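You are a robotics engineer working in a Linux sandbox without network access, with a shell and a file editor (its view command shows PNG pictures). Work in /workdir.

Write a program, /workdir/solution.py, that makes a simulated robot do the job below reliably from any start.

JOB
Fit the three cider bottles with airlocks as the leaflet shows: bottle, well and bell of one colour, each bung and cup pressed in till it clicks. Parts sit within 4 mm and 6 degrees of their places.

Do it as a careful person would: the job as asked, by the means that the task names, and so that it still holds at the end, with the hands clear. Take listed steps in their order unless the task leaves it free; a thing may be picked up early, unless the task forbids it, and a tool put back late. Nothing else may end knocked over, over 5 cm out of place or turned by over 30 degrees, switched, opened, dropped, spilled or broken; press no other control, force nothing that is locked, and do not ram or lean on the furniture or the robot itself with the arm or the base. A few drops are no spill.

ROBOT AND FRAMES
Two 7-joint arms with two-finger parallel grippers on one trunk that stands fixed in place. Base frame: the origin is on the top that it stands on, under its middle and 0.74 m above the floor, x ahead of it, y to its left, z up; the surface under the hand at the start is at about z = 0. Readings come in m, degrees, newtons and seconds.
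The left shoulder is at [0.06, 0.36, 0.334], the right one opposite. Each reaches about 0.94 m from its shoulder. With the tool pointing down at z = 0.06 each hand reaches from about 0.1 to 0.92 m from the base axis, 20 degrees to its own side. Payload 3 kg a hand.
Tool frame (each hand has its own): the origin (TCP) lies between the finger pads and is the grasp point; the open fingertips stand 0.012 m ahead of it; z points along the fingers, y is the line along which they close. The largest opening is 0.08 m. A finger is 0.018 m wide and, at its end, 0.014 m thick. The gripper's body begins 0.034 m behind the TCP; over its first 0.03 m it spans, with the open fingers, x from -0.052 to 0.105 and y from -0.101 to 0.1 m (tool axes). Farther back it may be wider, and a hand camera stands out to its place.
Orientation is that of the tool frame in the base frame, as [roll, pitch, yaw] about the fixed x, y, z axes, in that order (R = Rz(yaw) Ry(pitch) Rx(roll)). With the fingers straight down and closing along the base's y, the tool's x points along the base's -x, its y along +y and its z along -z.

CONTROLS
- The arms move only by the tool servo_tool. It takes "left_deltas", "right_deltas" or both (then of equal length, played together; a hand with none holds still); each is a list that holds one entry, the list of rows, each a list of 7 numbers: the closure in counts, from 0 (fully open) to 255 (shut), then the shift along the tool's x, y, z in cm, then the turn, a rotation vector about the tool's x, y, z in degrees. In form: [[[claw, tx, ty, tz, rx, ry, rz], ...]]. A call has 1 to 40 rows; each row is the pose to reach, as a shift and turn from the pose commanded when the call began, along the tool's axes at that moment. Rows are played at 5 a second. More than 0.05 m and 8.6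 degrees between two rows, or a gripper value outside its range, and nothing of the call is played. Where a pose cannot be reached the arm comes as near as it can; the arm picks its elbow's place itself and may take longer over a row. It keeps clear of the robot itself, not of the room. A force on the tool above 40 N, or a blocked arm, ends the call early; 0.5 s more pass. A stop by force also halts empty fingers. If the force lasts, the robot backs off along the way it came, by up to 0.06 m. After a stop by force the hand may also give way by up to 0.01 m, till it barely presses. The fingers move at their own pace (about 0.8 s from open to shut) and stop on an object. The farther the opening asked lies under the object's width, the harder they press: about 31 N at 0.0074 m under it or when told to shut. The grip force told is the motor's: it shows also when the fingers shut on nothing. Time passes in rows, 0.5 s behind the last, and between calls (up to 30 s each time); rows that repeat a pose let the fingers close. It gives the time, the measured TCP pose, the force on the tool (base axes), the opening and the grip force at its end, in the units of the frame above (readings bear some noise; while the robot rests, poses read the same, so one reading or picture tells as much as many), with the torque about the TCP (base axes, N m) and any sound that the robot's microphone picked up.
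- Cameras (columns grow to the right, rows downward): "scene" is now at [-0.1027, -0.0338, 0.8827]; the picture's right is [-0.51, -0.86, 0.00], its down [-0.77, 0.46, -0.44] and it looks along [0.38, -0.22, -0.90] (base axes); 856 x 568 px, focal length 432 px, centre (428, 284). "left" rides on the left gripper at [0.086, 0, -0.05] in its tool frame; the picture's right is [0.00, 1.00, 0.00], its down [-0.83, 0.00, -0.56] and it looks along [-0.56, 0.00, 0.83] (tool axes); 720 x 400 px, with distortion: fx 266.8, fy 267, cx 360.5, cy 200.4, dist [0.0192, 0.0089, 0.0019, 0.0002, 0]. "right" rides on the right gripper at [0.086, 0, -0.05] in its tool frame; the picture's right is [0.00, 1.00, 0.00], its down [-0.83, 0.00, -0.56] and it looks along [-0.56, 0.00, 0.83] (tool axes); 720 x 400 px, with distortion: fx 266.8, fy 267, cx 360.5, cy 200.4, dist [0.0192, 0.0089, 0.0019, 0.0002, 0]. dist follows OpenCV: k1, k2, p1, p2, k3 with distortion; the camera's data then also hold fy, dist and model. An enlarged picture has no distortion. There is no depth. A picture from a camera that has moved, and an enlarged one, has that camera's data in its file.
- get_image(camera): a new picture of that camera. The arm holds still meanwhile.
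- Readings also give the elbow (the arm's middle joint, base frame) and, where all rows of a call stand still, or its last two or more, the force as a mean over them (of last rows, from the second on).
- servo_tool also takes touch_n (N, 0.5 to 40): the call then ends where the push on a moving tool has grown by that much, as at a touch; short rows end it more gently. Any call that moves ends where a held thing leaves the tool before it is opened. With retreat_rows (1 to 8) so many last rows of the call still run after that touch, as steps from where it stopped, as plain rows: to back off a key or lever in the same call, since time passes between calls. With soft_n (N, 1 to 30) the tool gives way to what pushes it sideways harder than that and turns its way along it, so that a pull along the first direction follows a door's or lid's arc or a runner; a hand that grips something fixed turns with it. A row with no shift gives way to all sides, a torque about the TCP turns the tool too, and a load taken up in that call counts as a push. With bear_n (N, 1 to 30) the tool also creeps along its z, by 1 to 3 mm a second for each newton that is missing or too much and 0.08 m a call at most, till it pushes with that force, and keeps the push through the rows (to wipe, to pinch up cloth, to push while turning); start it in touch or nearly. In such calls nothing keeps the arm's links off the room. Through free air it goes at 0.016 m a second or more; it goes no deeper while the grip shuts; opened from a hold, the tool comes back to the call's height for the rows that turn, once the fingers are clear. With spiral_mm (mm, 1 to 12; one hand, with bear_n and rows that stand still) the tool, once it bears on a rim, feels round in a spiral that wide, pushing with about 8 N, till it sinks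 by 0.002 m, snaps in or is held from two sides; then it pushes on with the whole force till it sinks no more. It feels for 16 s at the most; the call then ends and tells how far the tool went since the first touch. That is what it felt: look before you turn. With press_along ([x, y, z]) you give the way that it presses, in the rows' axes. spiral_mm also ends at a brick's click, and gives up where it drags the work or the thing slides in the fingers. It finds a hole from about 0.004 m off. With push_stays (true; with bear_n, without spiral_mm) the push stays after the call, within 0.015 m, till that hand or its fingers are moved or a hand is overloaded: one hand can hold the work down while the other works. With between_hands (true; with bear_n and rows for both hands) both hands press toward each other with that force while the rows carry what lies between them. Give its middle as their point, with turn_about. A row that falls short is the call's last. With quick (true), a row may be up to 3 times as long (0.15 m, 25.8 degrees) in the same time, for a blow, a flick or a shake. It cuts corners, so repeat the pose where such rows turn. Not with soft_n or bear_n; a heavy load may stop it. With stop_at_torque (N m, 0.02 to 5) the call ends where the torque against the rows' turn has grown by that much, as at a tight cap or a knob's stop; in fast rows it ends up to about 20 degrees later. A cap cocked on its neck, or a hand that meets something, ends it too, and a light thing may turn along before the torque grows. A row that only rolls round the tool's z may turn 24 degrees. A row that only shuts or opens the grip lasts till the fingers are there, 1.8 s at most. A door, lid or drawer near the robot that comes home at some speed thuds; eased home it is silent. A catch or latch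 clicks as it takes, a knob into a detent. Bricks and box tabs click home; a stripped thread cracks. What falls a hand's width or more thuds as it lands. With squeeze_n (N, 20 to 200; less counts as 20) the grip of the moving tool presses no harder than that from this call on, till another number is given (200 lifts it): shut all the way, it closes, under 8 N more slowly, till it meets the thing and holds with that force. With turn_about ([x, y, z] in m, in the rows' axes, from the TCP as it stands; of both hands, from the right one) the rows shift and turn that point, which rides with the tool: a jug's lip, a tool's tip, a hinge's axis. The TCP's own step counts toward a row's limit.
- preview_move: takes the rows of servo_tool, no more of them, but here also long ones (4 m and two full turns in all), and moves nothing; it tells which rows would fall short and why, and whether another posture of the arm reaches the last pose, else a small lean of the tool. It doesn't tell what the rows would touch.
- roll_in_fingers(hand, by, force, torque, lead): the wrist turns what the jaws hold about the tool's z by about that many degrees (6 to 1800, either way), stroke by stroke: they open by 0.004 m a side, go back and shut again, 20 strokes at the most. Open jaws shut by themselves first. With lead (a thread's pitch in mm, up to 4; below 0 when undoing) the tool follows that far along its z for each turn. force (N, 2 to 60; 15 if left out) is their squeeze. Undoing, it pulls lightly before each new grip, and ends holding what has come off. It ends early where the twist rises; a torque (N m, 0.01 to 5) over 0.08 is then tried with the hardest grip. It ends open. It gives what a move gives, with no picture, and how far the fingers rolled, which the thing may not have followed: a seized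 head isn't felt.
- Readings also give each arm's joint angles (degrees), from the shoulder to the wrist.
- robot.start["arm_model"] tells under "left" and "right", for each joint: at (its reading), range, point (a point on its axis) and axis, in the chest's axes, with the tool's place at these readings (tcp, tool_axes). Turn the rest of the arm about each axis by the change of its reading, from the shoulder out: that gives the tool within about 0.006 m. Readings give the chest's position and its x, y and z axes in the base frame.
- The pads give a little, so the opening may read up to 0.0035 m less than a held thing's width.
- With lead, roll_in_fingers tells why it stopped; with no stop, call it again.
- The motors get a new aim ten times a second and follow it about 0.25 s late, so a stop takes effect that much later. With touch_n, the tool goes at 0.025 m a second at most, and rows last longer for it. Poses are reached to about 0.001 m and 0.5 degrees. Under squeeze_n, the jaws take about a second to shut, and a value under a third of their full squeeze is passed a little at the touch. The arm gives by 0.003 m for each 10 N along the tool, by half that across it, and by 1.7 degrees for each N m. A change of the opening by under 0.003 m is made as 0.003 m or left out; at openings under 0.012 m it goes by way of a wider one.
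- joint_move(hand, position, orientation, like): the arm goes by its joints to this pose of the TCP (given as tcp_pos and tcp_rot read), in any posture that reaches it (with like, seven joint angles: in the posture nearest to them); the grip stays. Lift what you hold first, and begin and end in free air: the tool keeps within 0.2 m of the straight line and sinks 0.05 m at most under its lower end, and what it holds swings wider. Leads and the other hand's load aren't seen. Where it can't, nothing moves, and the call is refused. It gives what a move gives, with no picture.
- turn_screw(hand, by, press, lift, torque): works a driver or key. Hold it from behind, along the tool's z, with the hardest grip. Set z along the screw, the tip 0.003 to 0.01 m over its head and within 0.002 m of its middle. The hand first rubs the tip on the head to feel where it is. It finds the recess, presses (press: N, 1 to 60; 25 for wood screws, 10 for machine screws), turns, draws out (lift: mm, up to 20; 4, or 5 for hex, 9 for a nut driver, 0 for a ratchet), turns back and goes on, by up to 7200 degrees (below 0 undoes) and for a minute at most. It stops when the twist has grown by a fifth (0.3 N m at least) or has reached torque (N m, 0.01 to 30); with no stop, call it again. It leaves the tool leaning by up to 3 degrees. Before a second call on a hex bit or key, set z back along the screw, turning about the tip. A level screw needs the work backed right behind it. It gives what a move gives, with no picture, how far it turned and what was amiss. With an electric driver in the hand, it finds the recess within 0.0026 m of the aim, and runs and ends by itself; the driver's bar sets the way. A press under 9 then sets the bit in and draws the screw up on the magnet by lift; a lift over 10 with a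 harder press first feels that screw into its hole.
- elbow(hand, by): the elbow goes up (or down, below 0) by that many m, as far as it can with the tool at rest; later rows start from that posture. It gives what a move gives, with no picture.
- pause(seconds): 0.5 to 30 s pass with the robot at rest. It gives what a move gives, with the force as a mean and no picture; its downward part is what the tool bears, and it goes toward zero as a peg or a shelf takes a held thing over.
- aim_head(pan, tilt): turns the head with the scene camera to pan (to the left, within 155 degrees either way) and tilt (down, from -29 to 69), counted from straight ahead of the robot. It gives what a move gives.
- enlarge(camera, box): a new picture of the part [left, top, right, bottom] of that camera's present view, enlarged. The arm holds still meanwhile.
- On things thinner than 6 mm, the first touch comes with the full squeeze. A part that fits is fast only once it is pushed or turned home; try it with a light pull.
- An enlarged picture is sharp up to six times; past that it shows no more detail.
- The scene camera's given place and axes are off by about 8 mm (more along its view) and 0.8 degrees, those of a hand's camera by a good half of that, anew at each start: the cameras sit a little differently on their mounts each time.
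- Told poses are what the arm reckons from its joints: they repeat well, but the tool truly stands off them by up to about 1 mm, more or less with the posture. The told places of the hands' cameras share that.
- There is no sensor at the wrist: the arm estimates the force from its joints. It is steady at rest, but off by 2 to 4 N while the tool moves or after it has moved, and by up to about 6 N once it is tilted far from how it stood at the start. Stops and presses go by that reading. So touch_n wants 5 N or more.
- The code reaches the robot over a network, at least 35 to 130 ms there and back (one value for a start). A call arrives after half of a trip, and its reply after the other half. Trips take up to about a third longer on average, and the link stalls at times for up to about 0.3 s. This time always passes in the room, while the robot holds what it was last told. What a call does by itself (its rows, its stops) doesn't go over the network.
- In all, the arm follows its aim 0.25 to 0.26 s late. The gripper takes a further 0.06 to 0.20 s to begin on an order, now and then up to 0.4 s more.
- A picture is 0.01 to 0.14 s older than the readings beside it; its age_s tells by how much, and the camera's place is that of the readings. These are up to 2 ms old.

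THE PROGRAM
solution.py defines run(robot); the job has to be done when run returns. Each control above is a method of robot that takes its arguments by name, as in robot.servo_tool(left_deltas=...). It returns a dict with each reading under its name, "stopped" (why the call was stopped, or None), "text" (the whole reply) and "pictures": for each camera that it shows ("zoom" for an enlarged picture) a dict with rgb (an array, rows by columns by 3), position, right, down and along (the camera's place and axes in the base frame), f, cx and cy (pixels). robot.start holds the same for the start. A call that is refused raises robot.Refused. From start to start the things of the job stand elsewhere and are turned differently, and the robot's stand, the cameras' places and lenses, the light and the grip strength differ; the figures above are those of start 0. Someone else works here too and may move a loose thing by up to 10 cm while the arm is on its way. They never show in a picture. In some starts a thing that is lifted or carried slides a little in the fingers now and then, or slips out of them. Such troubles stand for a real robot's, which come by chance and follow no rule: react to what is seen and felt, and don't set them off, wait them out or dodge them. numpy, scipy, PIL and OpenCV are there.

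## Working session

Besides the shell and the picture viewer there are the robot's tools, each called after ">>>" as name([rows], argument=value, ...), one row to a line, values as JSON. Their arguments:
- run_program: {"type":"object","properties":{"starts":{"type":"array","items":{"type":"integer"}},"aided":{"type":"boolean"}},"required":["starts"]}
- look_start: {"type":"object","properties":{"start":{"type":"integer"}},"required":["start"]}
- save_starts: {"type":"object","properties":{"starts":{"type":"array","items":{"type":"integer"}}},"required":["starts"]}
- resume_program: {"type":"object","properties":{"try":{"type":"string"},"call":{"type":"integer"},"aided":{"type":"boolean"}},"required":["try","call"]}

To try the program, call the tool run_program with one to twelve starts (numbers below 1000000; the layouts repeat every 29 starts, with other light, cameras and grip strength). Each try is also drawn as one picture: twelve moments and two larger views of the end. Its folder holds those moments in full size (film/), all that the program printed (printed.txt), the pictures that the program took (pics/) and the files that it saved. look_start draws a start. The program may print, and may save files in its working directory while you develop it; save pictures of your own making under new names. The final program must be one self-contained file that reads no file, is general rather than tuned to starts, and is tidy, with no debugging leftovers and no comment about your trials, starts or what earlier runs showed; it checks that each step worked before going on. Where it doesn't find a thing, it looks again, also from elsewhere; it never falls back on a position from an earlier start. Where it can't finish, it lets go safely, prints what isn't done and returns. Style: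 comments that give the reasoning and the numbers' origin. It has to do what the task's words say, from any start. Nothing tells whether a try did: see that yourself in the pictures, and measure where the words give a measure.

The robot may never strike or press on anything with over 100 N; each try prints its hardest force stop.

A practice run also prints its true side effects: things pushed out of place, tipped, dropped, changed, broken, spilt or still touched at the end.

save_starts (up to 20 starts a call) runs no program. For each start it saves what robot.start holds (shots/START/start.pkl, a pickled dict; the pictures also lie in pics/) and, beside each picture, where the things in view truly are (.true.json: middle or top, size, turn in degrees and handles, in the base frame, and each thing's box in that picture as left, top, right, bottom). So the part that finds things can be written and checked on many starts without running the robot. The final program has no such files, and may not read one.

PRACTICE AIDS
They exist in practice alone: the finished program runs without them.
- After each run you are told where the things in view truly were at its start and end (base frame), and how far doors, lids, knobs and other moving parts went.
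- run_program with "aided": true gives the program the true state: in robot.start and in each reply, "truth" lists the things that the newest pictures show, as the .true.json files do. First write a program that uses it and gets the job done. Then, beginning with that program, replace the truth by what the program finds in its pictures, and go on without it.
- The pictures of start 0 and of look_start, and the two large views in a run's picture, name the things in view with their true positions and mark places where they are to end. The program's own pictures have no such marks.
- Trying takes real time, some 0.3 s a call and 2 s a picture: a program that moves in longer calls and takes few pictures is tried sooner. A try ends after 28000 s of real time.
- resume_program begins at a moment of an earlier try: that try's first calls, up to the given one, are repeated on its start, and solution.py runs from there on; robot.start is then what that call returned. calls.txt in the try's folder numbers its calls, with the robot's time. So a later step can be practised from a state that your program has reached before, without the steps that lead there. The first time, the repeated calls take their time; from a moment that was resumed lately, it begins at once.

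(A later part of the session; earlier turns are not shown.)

View /workdir/tmp/m.jpg

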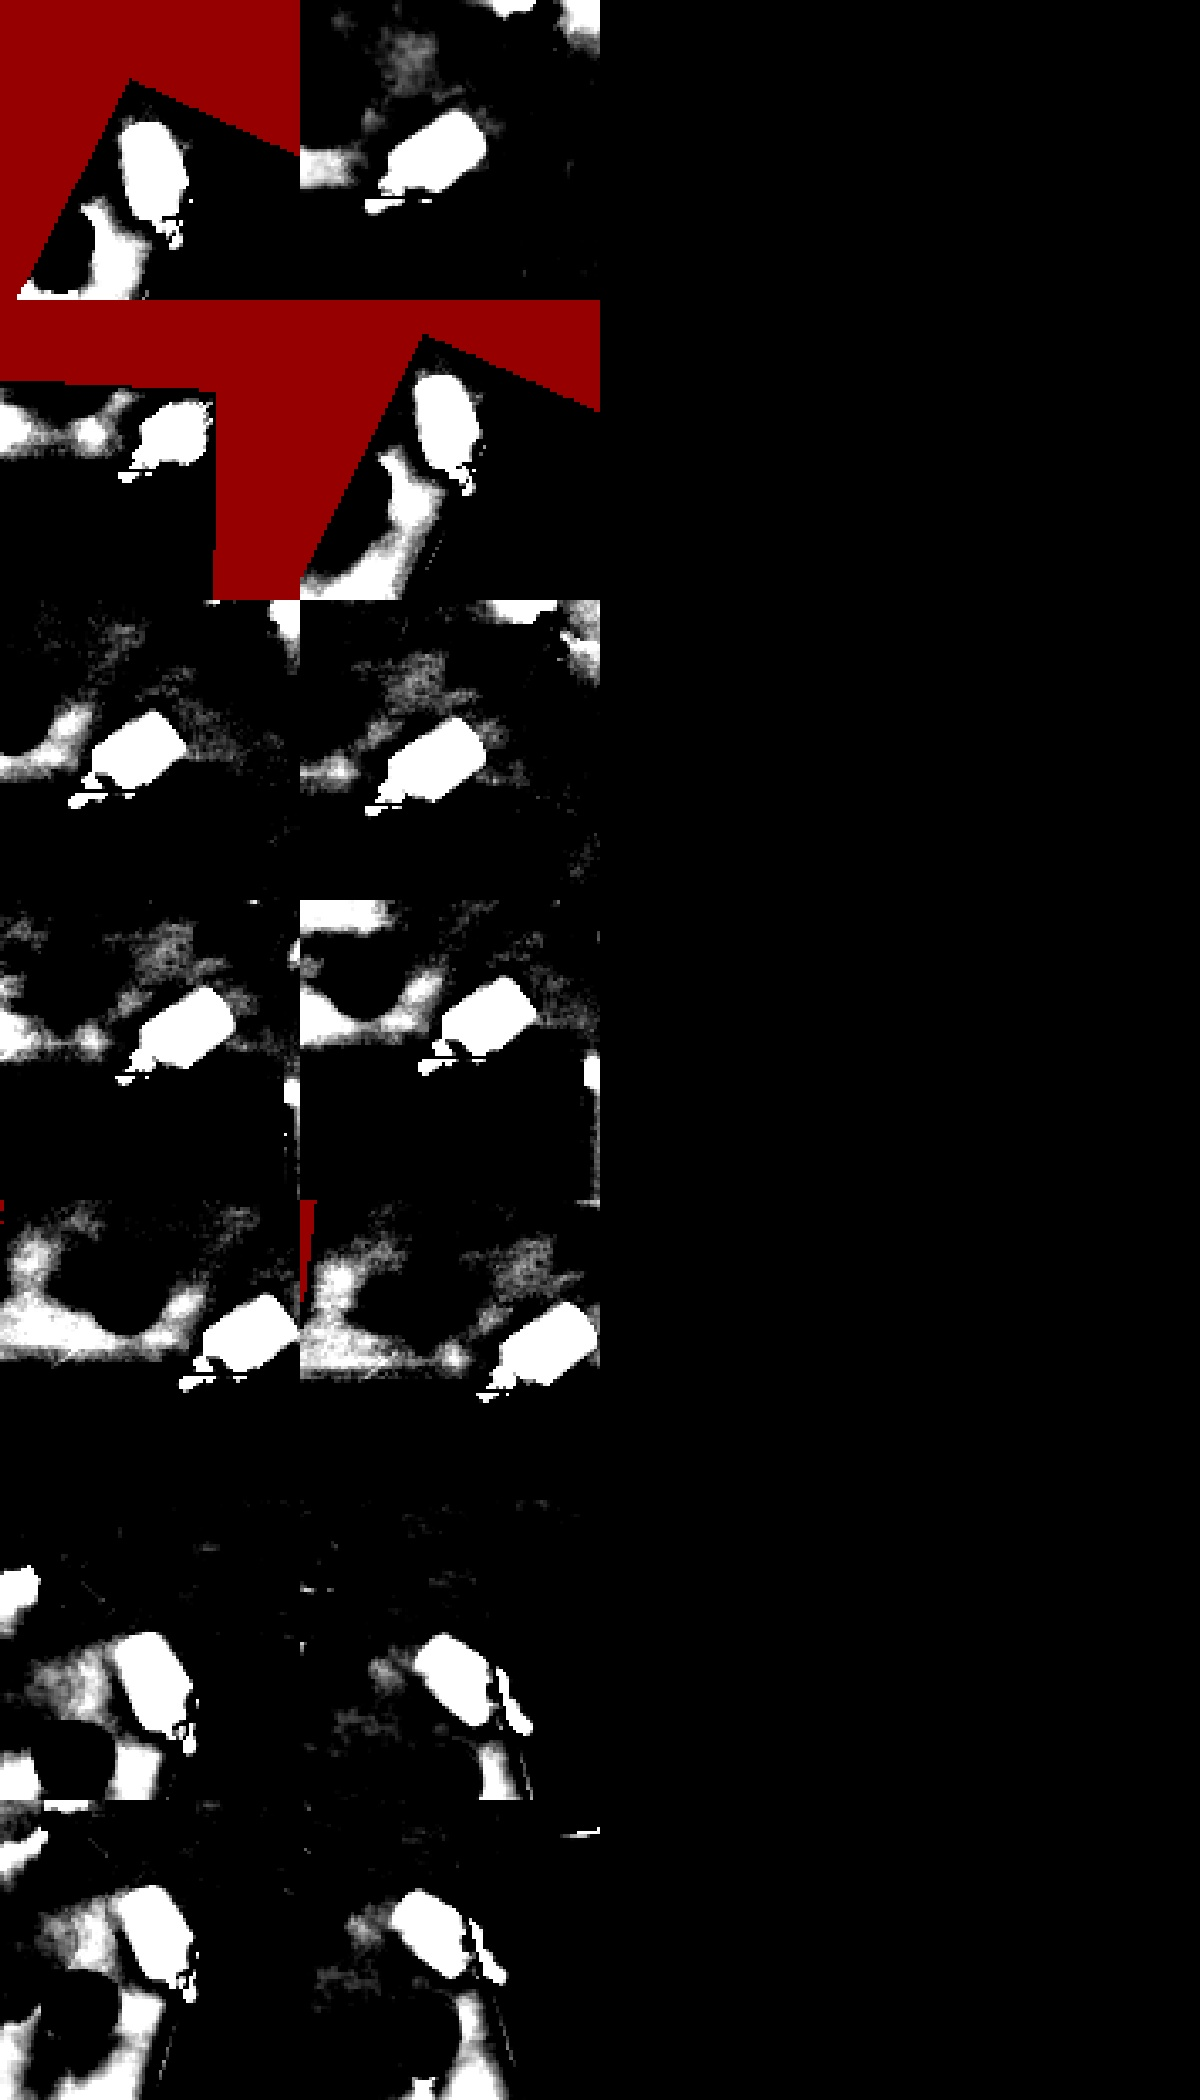

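```bash
cd /workdir; wc -l src/*; cat src/e_search.py
```

```text
    58 src/a_head.py
    66 src/b_kin.py
   277 src/c_things.py
   186 src/d_grasp.py
   248 src/d_plan.py
    24 src/dev_drop.py
    61 src/dev_main.py
    29 src/dev_rec.py
     8 src/dev_snap.py
   488 src/e_search.py
   268 src/e_vision.py
   188 src/f_robot.py
   637 src/g_job.py
    16 src/p1.py
    33 src/p10.py
    13 src/p11.py
    40 src/p2.py
    70 src/p3.py
     7 src/p4.py
    20 src/p5.py
    17 src/p6.py
    20 src/p7.py
    22 src/p8.py
    32 src/p9.py
    62 src/probe_util.py
  2890 total

# ---------------------------------------------------------------- finding things
def find_flat(kind, views, name, inside, outside, centre, half, yaws):
    """The leaflet or the board: tries a grid of places and turns for the one at which the pictures have
    the named colour at its points inside and not at those just outside, then fits the best few."""
    places, scores = grid(centre, half, 0.012), []
    probes = np.array([inside, outside])
    for yaw in yaws:
        points = places.reshape(-1, 1, 3) + probes.reshape(-1, 3) @ turn(UP, yaw).T
        seen = np.array([view.likeness(name, points) for view in views]).reshape(len(views), -1, 2, len(inside))
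        contrast = np.clip(seen[:, :, 0] - seen[:, :, 1], -0.5, 0.5)
        scores.append(mean_seen(contrast).mean(-1).reshape(places.shape[:2]))
    found = []
    for spot in peaks(np.max(scores, 0), 4, 3, 0.05):
        yaw = yaws[np.argmax(np.array(scores)[(slice(None), *spot)])]
        found.append(fit(Thing(kind, pose(turn(UP, yaw), places[spot])), views, (0.01, 0.005, 0.0025, 0.0012), STANDING))
    return max(found, key=lambda f: f[1], default=(None, 0.0))


def find_leaflet(views, rack):
    """By the white margin of its face, along the foot and up both sides."""
    (foot, _, top), half = SOLIDS["leaflet"][0][0].outline, SOLIDS["leaflet"][0][0].half
    inside = [(foot[0] + 0.008, y, 0.012) for y in np.linspace(-0.19, 0.19, 12)]
    outside = [(foot[0] - 0.014, y, 0) for _, y, _ in inside]
    for way, (x, z) in itertools.product((1, -1), np.linspace(foot, top, 8)[1:-1]):
        inside.append((x, way * (half - 0.012), z))
        outside.append((x, way * (half + 0.014), z))
    return find_flat("leaflet", views, "white", inside, outside, [0.58, rack.centre[1], 0], (0.16, 0.5),
                     np.arange(-40, 41, 5))


def find_board(views, rack):
    """By the colour of its wood along its rim. It is square, so its sockets tell which way round it lies."""
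    inside, outside = (np.concatenate([np.array([(x, y, BOARD_TOP) for y in np.linspace(-0.09, 0.09, 6)]) @ turn(UP, a).T
                                       for a in range(0, 360, 90)]) for x in (0.103, 0.128))
    board, support = find_flat("board", views, "board", inside, outside, [0.33, rack.centre[1], 0], (0.2, 0.58),
                               np.arange(-42, 43, 6))
    if board is None:
        return None, 0.0
    return max((fit(board.moved(board.T @ pose(turn(UP, a), np.zeros(3))), views, (0.0012,), STANDING)
                for a in range(0, 360, 90)), key=lambda f: f[1])


def disc(radius):
    return cv2.getStructuringElement(cv2.MORPH_ELLIPSE, (2 * round(radius) + 1,) * 2)


CELL = 0.002  # of the grids on which colours are compared with shapes


def paint(view, name, points, hiders):
    """View.likeness on a grid, with the wooden things left unhidden. The cups are of clear plastic: they count
    by how much lighter they are than the ground, which is what is left once all narrower than 50 mm is
    rubbed out. Off the wood only the table counts as ground, or a strip of it would pass for a cup."""
    upright = [thing for thing in hiders if thing.kind not in ("rack", "board")]
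    if name != "white":
        return view.likeness(name, points, upright)
    above = []
    for covers in (hiders, upright):
        values = view.likeness(name, points, covers)
        ground = cv2.erode(cv2.medianBlur(np.nan_to_num(values, nan=9), 5), disc(0.025 / CELL))
        above.append(values - cv2.dilate(np.where(ground < 9, ground, -9), disc(0.025 / CELL)))
    return ramp(np.where(np.isnan(above[0]), above[1], above[0]), 0.05, 0.2) * (1 - view.likeness("vivid", points))


def paint_of(kind, colour):
    if (kind, colour) == ("bottle", "yellow"):
        return "yellow label"
    return colour or {"bung": "bung", "cup": "white"}[kind]


def label_at(colour, views, places, axis=UP):
    """How well a bottle's label at each of the places (n, 3) accounts for its colour: on the side that faces
    the camera, and neither beside nor below that. A view from the side shows more of it, and counts more."""
    on = [(0.029 * math.cos(a), 0.029 * math.sin(a), z) for a in np.linspace(-1.2, 1.2, 7) for z in (-0.019, 0.019)]
    off = [(0, y, z) for y in (-0.038, 0.038) for z in (-0.019, 0.019)] + [(0.029, y, -0.055) for y in (-0.01, 0.01)]
    total, weights = 0.0, 0.1
    for view in views:
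        y = unit(np.cross(axis, view.eye - places))
        x = np.cross(y, axis)
        points = places[:, None] + np.array(on + off) @ np.stack([x, y, 0 * x + axis], 1)
        seen = view.likeness(paint_of("bottle", colour), points).T
        weight = np.minimum((unit(view.eye - places) * x).sum(1), 0.5) * np.isfinite(seen[:len(on)]).mean(0)
        total, weights = total + weight * (mean_seen(seen[:len(on)]) - mean_seen(seen[len(on):])), weights + weight
    return total / weights


def label_spots(colour, views, centre, half):
    """Places at which the views agree on the label of a standing bottle."""
    points = grid([*centre[:2], LABEL], half, 0.006)
    score = label_at(colour, views, points.reshape(-1, 3)).reshape(points.shape[:2])
    return [points[spot] for spot in peaks(score, 6, 10, 0.1)]


# How a part, or a toppled bottle's label, shows as a blob: the heights that it may have, its radius, how far
# apart two of them lie at least, and how many are worth a closer look.
BLOBS = {"bottle": ((0.045, 0.065), 0.018, 0.05, 2), "bung": ((0.02, 0.036), 0.009, 0.024, 10),
         "cup": ((0.02, 0.036), 0.009, 0.036, 10), "bell": ((0.02, 0.038, 0.054), 0.009, 0.036, 4)}


def spots(kind, colour, views, centre, half, hiders):
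    """Places at which the views agree on a blob of the part's colour."""
    (heights, radius, apart, count), scores = BLOBS[kind], []
    for z in heights:
        points = grid([*centre[:2], z], half, CELL)
        seen = np.array([paint(view, paint_of(kind, colour), points, hiders) for view in views])
        sight = np.minimum(np.isfinite(seen).sum(0) / np.clip(len(views), 1, 2), 1)
        blob = (np.exp(mean_seen(np.log(seen + 0.1))) - 0.1) * sight
        near, far = (cv2.GaussianBlur(blob, (0, 0), r / CELL) / (cv2.GaussianBlur(sight, (0, 0), r / CELL) + 0.1)
                     for r in (radius, 3.1 * radius))
        scores.append(near - 0.8 * far)
    return [np.r_[points[spot][:2], heights[np.argmax([score[spot] for score in scores])]]
            for spot in peaks(np.max(scores, 0), apart / CELL, count, 0.05)]


def ring_of(tilt, count):
    return [turn(UP, 360 * k / count) @ turn([0, 1, 0], tilt) @ UP for k in range(count)]


# Directions that a part's axis may have, some 20 degrees apart.
AXES = np.array([axis for tilt, count in ((0, 1), (30, 9), (50, 14), (68, 18), (90, 18), (110, 18), (130, 14),
                                           (155, 7), (180, 1)) for axis in ring_of(tilt, count)])
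TURNS = np.array([pointing(axis) for axis in AXES])
# The tilts at which a part lies still on flat ground.
RESTS = {"bottle": (0, 90), "bung": (0, 65, 90, 180), "bell": (0, 77, 128, 180), "cup": (63, 90, 180)}
SKINS = {kind: SOLIDS[kind][0][0].skin(0.0022) for kind in (*ORDER, "fingers")}


def silhouette_scores(part, turns, centres, views, hiders):
    """How much more of its colour the views show within the part's silhouette than round it (at best 1),
    for each of the turns (n, 3, 3) with its middle at each of the centres (n, m, 3)."""
    spot, size, stray = centres.mean((0, 1)), 24, 20 if centres.shape[1] > 1 else 0
    rim = 44 - size - stray  # cells that are painted only to tell the ground by
    skins = (SKINS[part.kind] - part.middle) @ np.swapaxes(turns, 1, 2)
    each, total = np.arange(len(turns))[:, None], np.zeros(centres.shape[:2])
    for view in views:
        # All is drawn on a plane through the spot, square to the line of sight.
        R, distance = pointing(unit(spot - view.eye)), np.linalg.norm(spot - view.eye)

        def cells(offsets):
            p = offsets @ R
            return np.rint(p[..., :2] * distance / (distance + p[..., 2:]) / CELL).astype(int)

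        seen = paint(view, paint_of(part.kind, part.colour), spot + grid(np.zeros(3), 44 * CELL, CELL) @ R.T, hiders)
        seen = np.nan_to_num(seen, nan=0.35)[rim:len(seen) - rim, rim:len(seen) - rim]
        uv = np.clip(cells(skins) + size, 3, 2 * size - 3)
        inside = np.zeros((len(turns), 2 * size + 1, 2 * size + 1), np.uint8)
        inside[each, uv[..., 1], uv[..., 0]] = 1
        inside = cv2.morphologyEx(inside.reshape(-1, 2 * size + 1), cv2.MORPH_CLOSE, disc(1))
        band = cv2.dilate(inside, disc(3)) - inside
        inside, band = (mask.reshape(len(turns), -1).astype(np.float32) for mask in (inside, band))
        kernels = inside / inside.sum(1, keepdims=True) - band / band.sum(1, keepdims=True)
        windows = np.lib.stride_tricks.sliding_window_view(seen, (2 * size + 1,) * 2)
        scores = (kernels @ windows.reshape(-1, kernels.shape[1]).T).reshape(len(turns), *windows.shape[:2])
        uv = np.clip(cells(centres - spot) + stray, 0, 2 * stray)
        total += scores[each, uv[..., 1], uv[..., 0]] / len(views)
    return total


def guesses(part, views, spot, hiders):
    """The few likeliest ways in which the part may lie near the spot, from its silhouette in every direction."""
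    # It lies on the table, on the board or rack, or leans with one end on them.
    heights = np.array([0, 0.008, 0.016]) - ((SKINS[part.kind] - part.middle) @ TURNS[:, 2].T).min(0)[:, None]
    centres = grid(spot * [1, 1, 0], 0.016, CELL).reshape(-1, 3) + heights[..., None, None] * UP
    bulk = AXES * [1, 1, 0] * (SKINS[part.kind].mean(0) - part.middle)[2]  # the spot marks this, not the middle
    centres = centres.reshape(len(AXES), -1, 3) - bulk[:, None]
    scores, out = silhouette_scores(part, TURNS, centres, views, hiders), []
    # Of a part that is half hidden, small silhouettes fit best, so the tilts that it rests at get a head start.
    resting = [min(abs(angle_between(axis, UP) - tilt) for tilt in RESTS[part.kind]) < 10 for axis in AXES]
    merit = scores.max(1) + 0.1 * np.array(resting)
    for k in np.argsort(-merit):
        likely = scores[k].max() > 0.15 and merit[k] > merit.max() - 0.22
        if likely and len(out) < 6 and all(angle_between(AXES[k], other.axis) > 35 for other in out):
            out.append(part.moved(pose(TURNS[k], centres[k, scores[k].argmax()] - TURNS[k] @ part.middle)))
    return out


def best_views(views, point, radius, count):
    """The sharpest views of the point, each from a direction of its own."""
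    corners = point + radius * np.array([(0, 0, 0), (1, 0, 0), (-1, 0, 0), (0, 1, 0), (0, -1, 0)])
    chosen = []
    for view in sorted(views, key=lambda v: v.pixel(point)):
        if view.shows(corners).sum() >= 4 and all(angle_between(view.eye - point, v.eye - point) > 4 for v in chosen):
            chosen.append(view)
    return chosen[:count]


def tilted(part, tilt):
    """The part turned about its middle till its axis has that tilt from the vertical."""
    hinge = np.cross(UP, part.axis + [1e-6, 0, 0])
    R = turn(hinge, tilt - angle_between(UP, part.axis))
    return part.moved(pose(R, part.centre - R @ part.centre) @ part.T)


def lowest(part):
    return apply(part.T, SKINS[part.kind])[:, 2].min()


# The tilts from which a part may be set down: upright if the hand can, else such that it comes to lie on its side.
SET_DOWN = {"bottle": [(0,)], "bung": [(0,), (90, 110)], "bell": [(0,), (77, 92)], "cup": [(90,)]}


def rest_goal(part, spot, tilts):
    """The goal of setting the part down at the spot with one of the tilts, facing any way."""
    poses = []
    for tilt, yaw in itertools.product(tilts, range(0, 360, 20)):
        for flip in (0, 180) if tilt else (0,):
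            R = turn(UP, yaw) @ turn([0, 1, 0], tilt) @ turn(UP, flip)
            T = pose(R, spot - R @ part.middle)
            poses.append(shifted(T, (spot[2] + 0.0005 - lowest(part.moved(T))) * UP))
    return Goal(np.array(poses), 0.07)


def refine(part, views, things, others=()):
    """Fits a part freely, and again as it would rest on the table or the wood. The pictures tell height and
    tilt less well than that, so the second fit is taken unless they clearly speak against it."""
    if part.kind == "bottle" and not part.toppled:
        return fit(part, views, (0.002, 0.001, 0.0007), STANDING, others)
    free, support = fit(part, views, (0.002, 0.0012, 0.0007), (0.005, 0.005, 0.005, 15, 15, 15), others)
    tilt = angle_between(UP, free.axis)
    rest = tilted(free, min(RESTS[part.kind], key=lambda t: abs(t - tilt)))
    under = [thing.kind for thing in things if thing.distance(rest.centre[None] * [1, 1, 0] + 0.007 * UP)[0] < 0]
    drop = (RACK_TOP if "rack" in under else BOARD_TOP if "board" in under else 0) - lowest(rest)
    if angle_between(rest.axis, free.axis) < 22 and abs(drop) < 0.012:
        rest, rest_support = fit(rest.moved(shifted(rest.T, drop * UP)), views, (0.002, 0.0012, 0.0007),
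                                 (0.005, 0.005, 0.0003, 0.2, 0.2, 15), others)
        if rest_support > 0.95 * support:
            return rest, max(support, rest_support)
    return free, support


def standing(bottle, views, spot, hiders):
    """The one guess for a bottle that stands at the spot."""
    return [fit(bottle, views, (0.008, 0.004), STANDING)[0]]


def fallen(bottle, views, spot, hiders):
    """The few likeliest ways in which a bottle may lie, or lean on something, at a spot of its colour. That may
    be anywhere along its body, as the cider can have the colour of the label."""
    found = []
    for R, height in itertools.product(TURNS[(AXES[:, 2] < 0.9) & (AXES[:, 2] > -0.4)], (0.025, 0.05, 0.075, 0.1)):
        guess = bottle.moved(pose(R, spot - height * R[:, 2]))
        guess = guess.moved(shifted(guess.T, (0.004 - lowest(guess)) * UP))
        guess = fit(guess, views[:2], (0.006, 0.003), (0.01, 0.01, 0.004, 8, 8, 8))[0]
        if guess.toppled and lowest(guess) > -0.01:
            found.append(fit(guess, views[:2], (0.0015,), (0.004, 0.004, 0.004, 3, 3, 3)))
    return [guess for guess, _ in sorted(found, key=lambda f: -f[1])[:6]]


def steady(part, things):
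    """Whether the part could stay as it is: its weight lies over the points at which it touches the table or the
    things. The bounds allow for the 3 to 8 mm by which a fit from afar may be off."""
    skin = apply(part.T, SKINS[part.kind])
    gap = np.min([skin[:, 2]] + [thing.distance(skin) for thing in things
                                 if thing.distance(part.centre[None])[0] < part.radius + 0.01], 0)
    if abs(gap.min()) > 0.009:
        return False
    support = cv2.convexHull(np.float32(1000 * skin[gap < max(gap.min(), 0) + 0.004, :2]))
    return cv2.pointPolygonTest(support, (1000 * skin.mean(0)[:2]).tolist(), True) > -6


def colour_match(part, views, hiders):
    """How well the part accounts for the colours in the views, from 0 to 1."""
    if part.kind == "bottle":
        return np.clip(4 * label_at(part.colour, views, apply(part.T, [LABEL * UP]), part.axis)[0], 0, 1)
    return max(silhouette_scores(part, part.T[None, :3, :3], part.centre[None, None], views, hiders)[0, 0], 0) ** 0.5


def clash(a, b):
    """Whether two parts claim the same room."""
    cores = [apply(p.T, np.outer(np.linspace(0.3, 0.85, 5) * p.size[2], UP)) for p in (a, b)]
    return cdist(*cores).min() < 0.3 * (a.size[0] + b.size[0])


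EDGES = np.array([0.53, 0.68])  # how far the table reaches from the rack, along x and y
PARTS = [(kind, colour) for kind in ("bottle", "bell") for colour in COLOURS] + [("bung", None), ("cup", None)] * 3
# Scores that count as a find: about midway between what a part gets and what its look-alikes do.
SURE = {"bottle": 0.47, "bell": 0.3, "bung": 0.3, "cup": 0.2}

# The share of its lines that a close view bears out while a part is still in its place.
TRACKED = {"bottle": 0.45, "bell": 0.45, "bung": 0.45, "cup": 0.4}
# The share of a held part's lines that a good fit finds; the glass and the clear plastic show fewer.
HELD = {"bottle": 0.5, "bell": 0.5, "bung": 0.5, "cup": 0.35}
# The share that tells a part on its seat from what the stack's other lines give by chance.
PRESENT = {"bottle": 0.42, "bell": 0.55, "bung": 0.55, "cup": 0.55}


class Table:
    """What is known of the things on the table."""

    def __init__(self, rack, colours, leaflet, board):
        self.rack, self.colours, self.fixed = rack, colours, [rack, leaflet, board, *FEET]
        self.loose = []
        self.seated = {}  # by kind and by the colour of the well

    @property
    def leaflet(self):
        return self.fixed[1]

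    @property
    def board(self):
        return self.fixed[2]

    @property
    def parts(self):
        return self.loose + list(self.seated.values())

    def missing(self):
        names = list(PARTS)
        for part in self.parts:
            names.remove((part.kind, part.colour))
        return names

    @property
    def step(self):
        """The kind of part whose turn it is, or None when all are fitted."""
        return next((kind for kind in ORDER if self.vacant(kind)), None)

    def lacking(self):
        """Whether the step cannot go on: none of its parts is in sight, or a bottle may stand unseen in the way."""
        if self.step == "bottle":
            return any(kind == "bottle" for kind, _ in self.missing())
        return self.step and all(part.kind != self.step for part in self.loose)

    def suspects(self):
        """By the colour of the well: the missing parts of this step, on the seats that they may have dropped onto."""
        kind = self.step
        parts = {colour: Thing(kind, self.seat(kind, colour)[0], None if kind in PUSH_FITS else colour)
                 for colour in (self.vacant(kind) if kind else ())}
        return {colour: part for colour, part in parts.items() if (kind, part.colour) in self.missing()}

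    def hiders(self):
        return self.fixed + [part for part in self.parts if part.kind == "bottle"]

    def admits(self, part):
        """Whether there is room for the part where it seems to be. A well can pass for the label of a bottle,
        but that bottle would stand in the wood."""
        skin = apply(part.T, SKINS[part.kind])
        sunk = any((wood.distance(skin) < -0.003).mean() > 0.02 for wood in (self.rack, self.board))
        return not (sunk and part.kind == "bottle") and not any(clash(part, other) for other in self.parts)

    def follow(self, views):
        """The leaflet and the board stand loose, and a falling part may have pushed them."""
        for thing in (self.leaflet, self.board):
            pushed, support = fit(thing, views, (0.01, 0.005, 0.0025, 0.0012), STANDING)
            if support > max(0.55, fit(thing, views, (0.0012,), STANDING)[1] + 0.2):
                self.fixed[self.fixed.index(thing)] = pushed

    def identify(self, kind, colour, views, spot, guesser, known=None):
        """The part as it most likely lies at the spot, and how well the views bear that out (0 to 1).
        known is how it lay when last seen, which gets the benefit of the doubt."""
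        views, hiders, best = best_views(views, spot, 0.03, 4), self.hiders(), (None, 0.0)
        part = Thing(kind, pose(np.eye(3), spot * [1, 1, 0]), colour)
        for guess in guesser(part, views, spot, hiders) + [known] * bool(known) if views else ():
            part, support = refine(guess, views, self.fixed)
            score = support * colour_match(part, views, hiders) * (1.15 if guess is known else 1)
            score *= 1 if steady(part, self.fixed + self.parts) else 0.5
            best = max(best, (part, score), key=lambda found: found[1])
        return best

    def search(self, views, centre, half, upset=False):
        """Looks in the views for the missing parts, within half (along x and y) of the centre; with upset, for
        toppled bottles too."""
        wide = [view for view in views if view.wide]
        for kind, colour in dict.fromkeys(self.missing()):
            leads = [(spot, standing) for spot in label_spots(colour, wide, centre, half)] if kind == "bottle" else []
            if kind != "bottle" or upset:
                leads += [(spot, fallen if kind == "bottle" else guesses)
                          for spot in spots(kind, colour, wide, centre, half, self.hiders())]
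            found = [self.identify(kind, colour, views, *lead) for lead in leads]
            for part, score in sorted(found, key=lambda f: -f[1]):
                if score > SURE[kind] and (kind, colour) in self.missing() and self.admits(part):
                    self.loose.append(part)

    def well(self, colour):
        """The middle of that well's floor."""
        return apply(self.rack.T, [0, (self.colours.index(colour) - 1) * WELL_PITCH, RACK_TOP])

    def seat(self, kind, colour):
        """The pose that a part of that kind has to take at the well of that colour, and the part under it."""
        if kind == "bottle":
            return pose(np.eye(3), self.well(colour)), None
        under = ORDER[ORDER.index(kind) - 1]
        base = self.seated.get((under, colour)) or Thing(under, self.seat(under, colour)[0])
        # What is home stands upright, at a height that follows from the sizes.
        height = self.seat(under, colour)[0][2, 3] + base.size[2] - DEPTHS[kind]
        return pose(np.eye(3), [*apply(base.T, base.size[2] * UP)[:2], height]), base

    def measure(self, kind, colour, views, held=None, foot=None):
        """Fits a part that is taken to sit on its seat, or to have its foot where given; the other seated parts
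        and a held one may hide some of it. A bottle has 2 mm of play in its well, but stands flat there."""
        others = [self.rack] + [p for name, p in self.seated.items() if name != (kind, colour)] + [held] * bool(held)
        part = self.seated[kind, colour]
        leeway = (0.0015, 0.0015, 0.0003, 0.2, 0.2, 1) if kind == "bottle" else (0.0012, 0.0012, 0.001, 0.7, 0.7, 1)
        foot = [*part.T[:2, 3], self.seat(kind, colour)[0][2, 3]] if foot is None else foot
        return fit(part.moved(pose(np.eye(3), foot)), views, (0.0015, 0.001, 0.0005), leeway, others)

    def vacant(self, kind):
        """The wells at which a part of that kind is still to be fitted."""
        return [colour for colour in COLOURS if (kind, colour) not in self.seated]

    def room(self, part, colour):
        """How far the part lies from where the bottle of that colour is to stand."""
        return Thing("bottle", self.seat("bottle", colour)[0]).distance(apply(part.T, SKINS[part.kind])).min()

    def in_well(self, part):
        return any(self.room(part, colour) < 0.006 for colour in self.vacant("bottle"))

    def without(self, parts):
        table = copy.copy(self)
        table.loose = [part for part in self.loose if part not in parts]
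        return table

    def goal(self, kind, colour):
        T, base = self.seat(kind, colour)
        return Goal(spun(T, 15), DEPTHS[kind] + HOVER, base)

    def foreseen(self, part, T):
        """The table as it will be once the steps before the part's are done, with the part at the pose T."""
        step = ORDER.index(part.kind)
        table = self.without([p for p in self.loose if p is part or ORDER.index(p.kind) < step])
        table.loose.append(part.moved(T))
        table.seated = {(kind, colour): Thing(kind, self.seat(kind, colour)[0])
                        for kind in ORDER[:step] for colour in COLOURS} | self.seated
        return table

    def elbow_room(self, part, points):
        """For the table's edges, each other thing, and each bottle as it is to stand: how far the points lie from
        it, as a share of what a hand needs to take a part there every way."""
        things = self.fixed + self.parts + [Thing("bottle", self.seat("bottle", colour)[0]) for colour in COLOURS]
        edges = (EDGES - np.abs(points - self.rack.centre)[:, :2]).min(1)
        shares = [thing.distance(points) / (0.13 if thing.size[2] > 0.1 else 0.075)
                  for thing in things if thing is not part]
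        return np.array([edges / 0.18, POST.distance(points) / 0.13, *shares])

    def shifts(self, part):
        """The ways in which the part can slide along its ground to a roomier place, the best first."""
        skin, found = apply(part.T, SKINS[part.kind][::4]), []
        things = [thing for thing in self.fixed + self.parts + [POST] if thing is not part]
        least = [min(thing.distance(skin).min(), 0) - 0.002 for thing in things]
        for way in ring_of(90, 48):
            for k in range(1, 12):
                if any(thing.distance(skin + 0.01 * k * way).min() < d for thing, d in zip(things, least)):
                    break
                found += [0.01 * k * way] * (k in (3, 5, 8, 11))
        found = np.array([np.zeros(3)] + found)
        room = self.elbow_room(part, part.centre + found)
        crowding = (np.maximum(1 - room, 0) ** 2).sum(0)
        safe = room[0] >= min(room[0, 0], 1)  # a pushed part may roll on, so never toward a near edge
        return [found[k] for k in np.argsort(crowding) if crowding[k] < crowding[0] - 0.05 and safe[k]]

    def push_goal(self, stick, flip, part, sweep):
        """The goal of holding the stick, upright or turned over by flip (degrees), behind the part and 6 mm over
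        its ground, so that it can push the part by the sweep; or None. It keeps as near the middle as it can."""
        way, skin = unit(sweep), apply(part.T, SKINS[part.kind])
        start = 0.016 if stick is FINGERS else 0.008  # one way, the fingers stand 8 mm out of their rod
        behind, sweep = skin.mean(0) + way * (((skin - skin.mean(0)) @ way).min() - start), sweep + way * start
        things = sorted((thing for thing in self.fixed + self.parts + [POST] if thing not in (stick, part)),
                        key=lambda thing: thing.distance(behind[None])[0])[:8]
        for aside in (0, 0.005, -0.005, 0.01, -0.01, 0.015, -0.015):
            poses = []
            for axis in [UP, *ring_of(12, 8), *ring_of(24, 8)]:
                R = pointing(axis) @ turn([1, 0, 0], flip)
                points = SKINS[stick.kind][::4] @ R.T
                end, upper = (points[points[:, 2] < points[:, 2].min() + height] for height in (0.012, np.ptp(skin[:, 2])))
                if (upper @ way).max() > (end @ way).max() + 0.001:
                    continue  # what overhangs the part would pin it down
                foot = behind + aside * np.cross(UP, way) - end.mean(0) - way * ((end - end.mean(0)) @ way).max()
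                foot[2] = skin[:, 2].min() + 0.006 - end[:, 2].min()
                path = np.concatenate([points + foot + share * sweep for share in np.linspace(0, 1, 7)])
                if all(thing.distance(path).min() > 0.003 for thing in things):
                    poses += list(spun(pose(R, foot), 15))
            if poses:
                return Goal(np.array(poses), 0.07, None, sweep, part)
        return None

    def free_spots(self, part, sides=SIDES):
        """Places for those arms to set a part down, the best first: roomy now and once the bottles are in, and
        near the rack; for a bung that has to be pinched out of a well, as near as may be. The bounds keep them
        within the stretch of table that the parts are laid out on, and well away from its edges."""
        points = grid([0.32, self.rack.centre[1], 0.03], (0.16, 0.5), 0.01)
        room = self.elbow_room(part, points.reshape(-1, 3)).min(0).reshape(points.shape[:2])
        anchor, pull = (part, 3) if part.kind == "bung" and self.in_well(part) else (self.rack, 0.6)
        score = np.minimum(room, 1) - pull * np.linalg.norm(points - anchor.centre, axis=-1) - 9 * (room < 0.55)
        # An arm reaches 0.92 m with its fingers down, and about 0.75 m whichever way they point.
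        found = {spot for side in sides
                 for spot in peaks(score - 9 * (np.linalg.norm(points - BASE[side], axis=-1) > 0.75), 8, 5, -3)}
        return [points[spot] * [1, 1, 0] for spot in sorted(found, key=lambda spot: -score[spot])]
```

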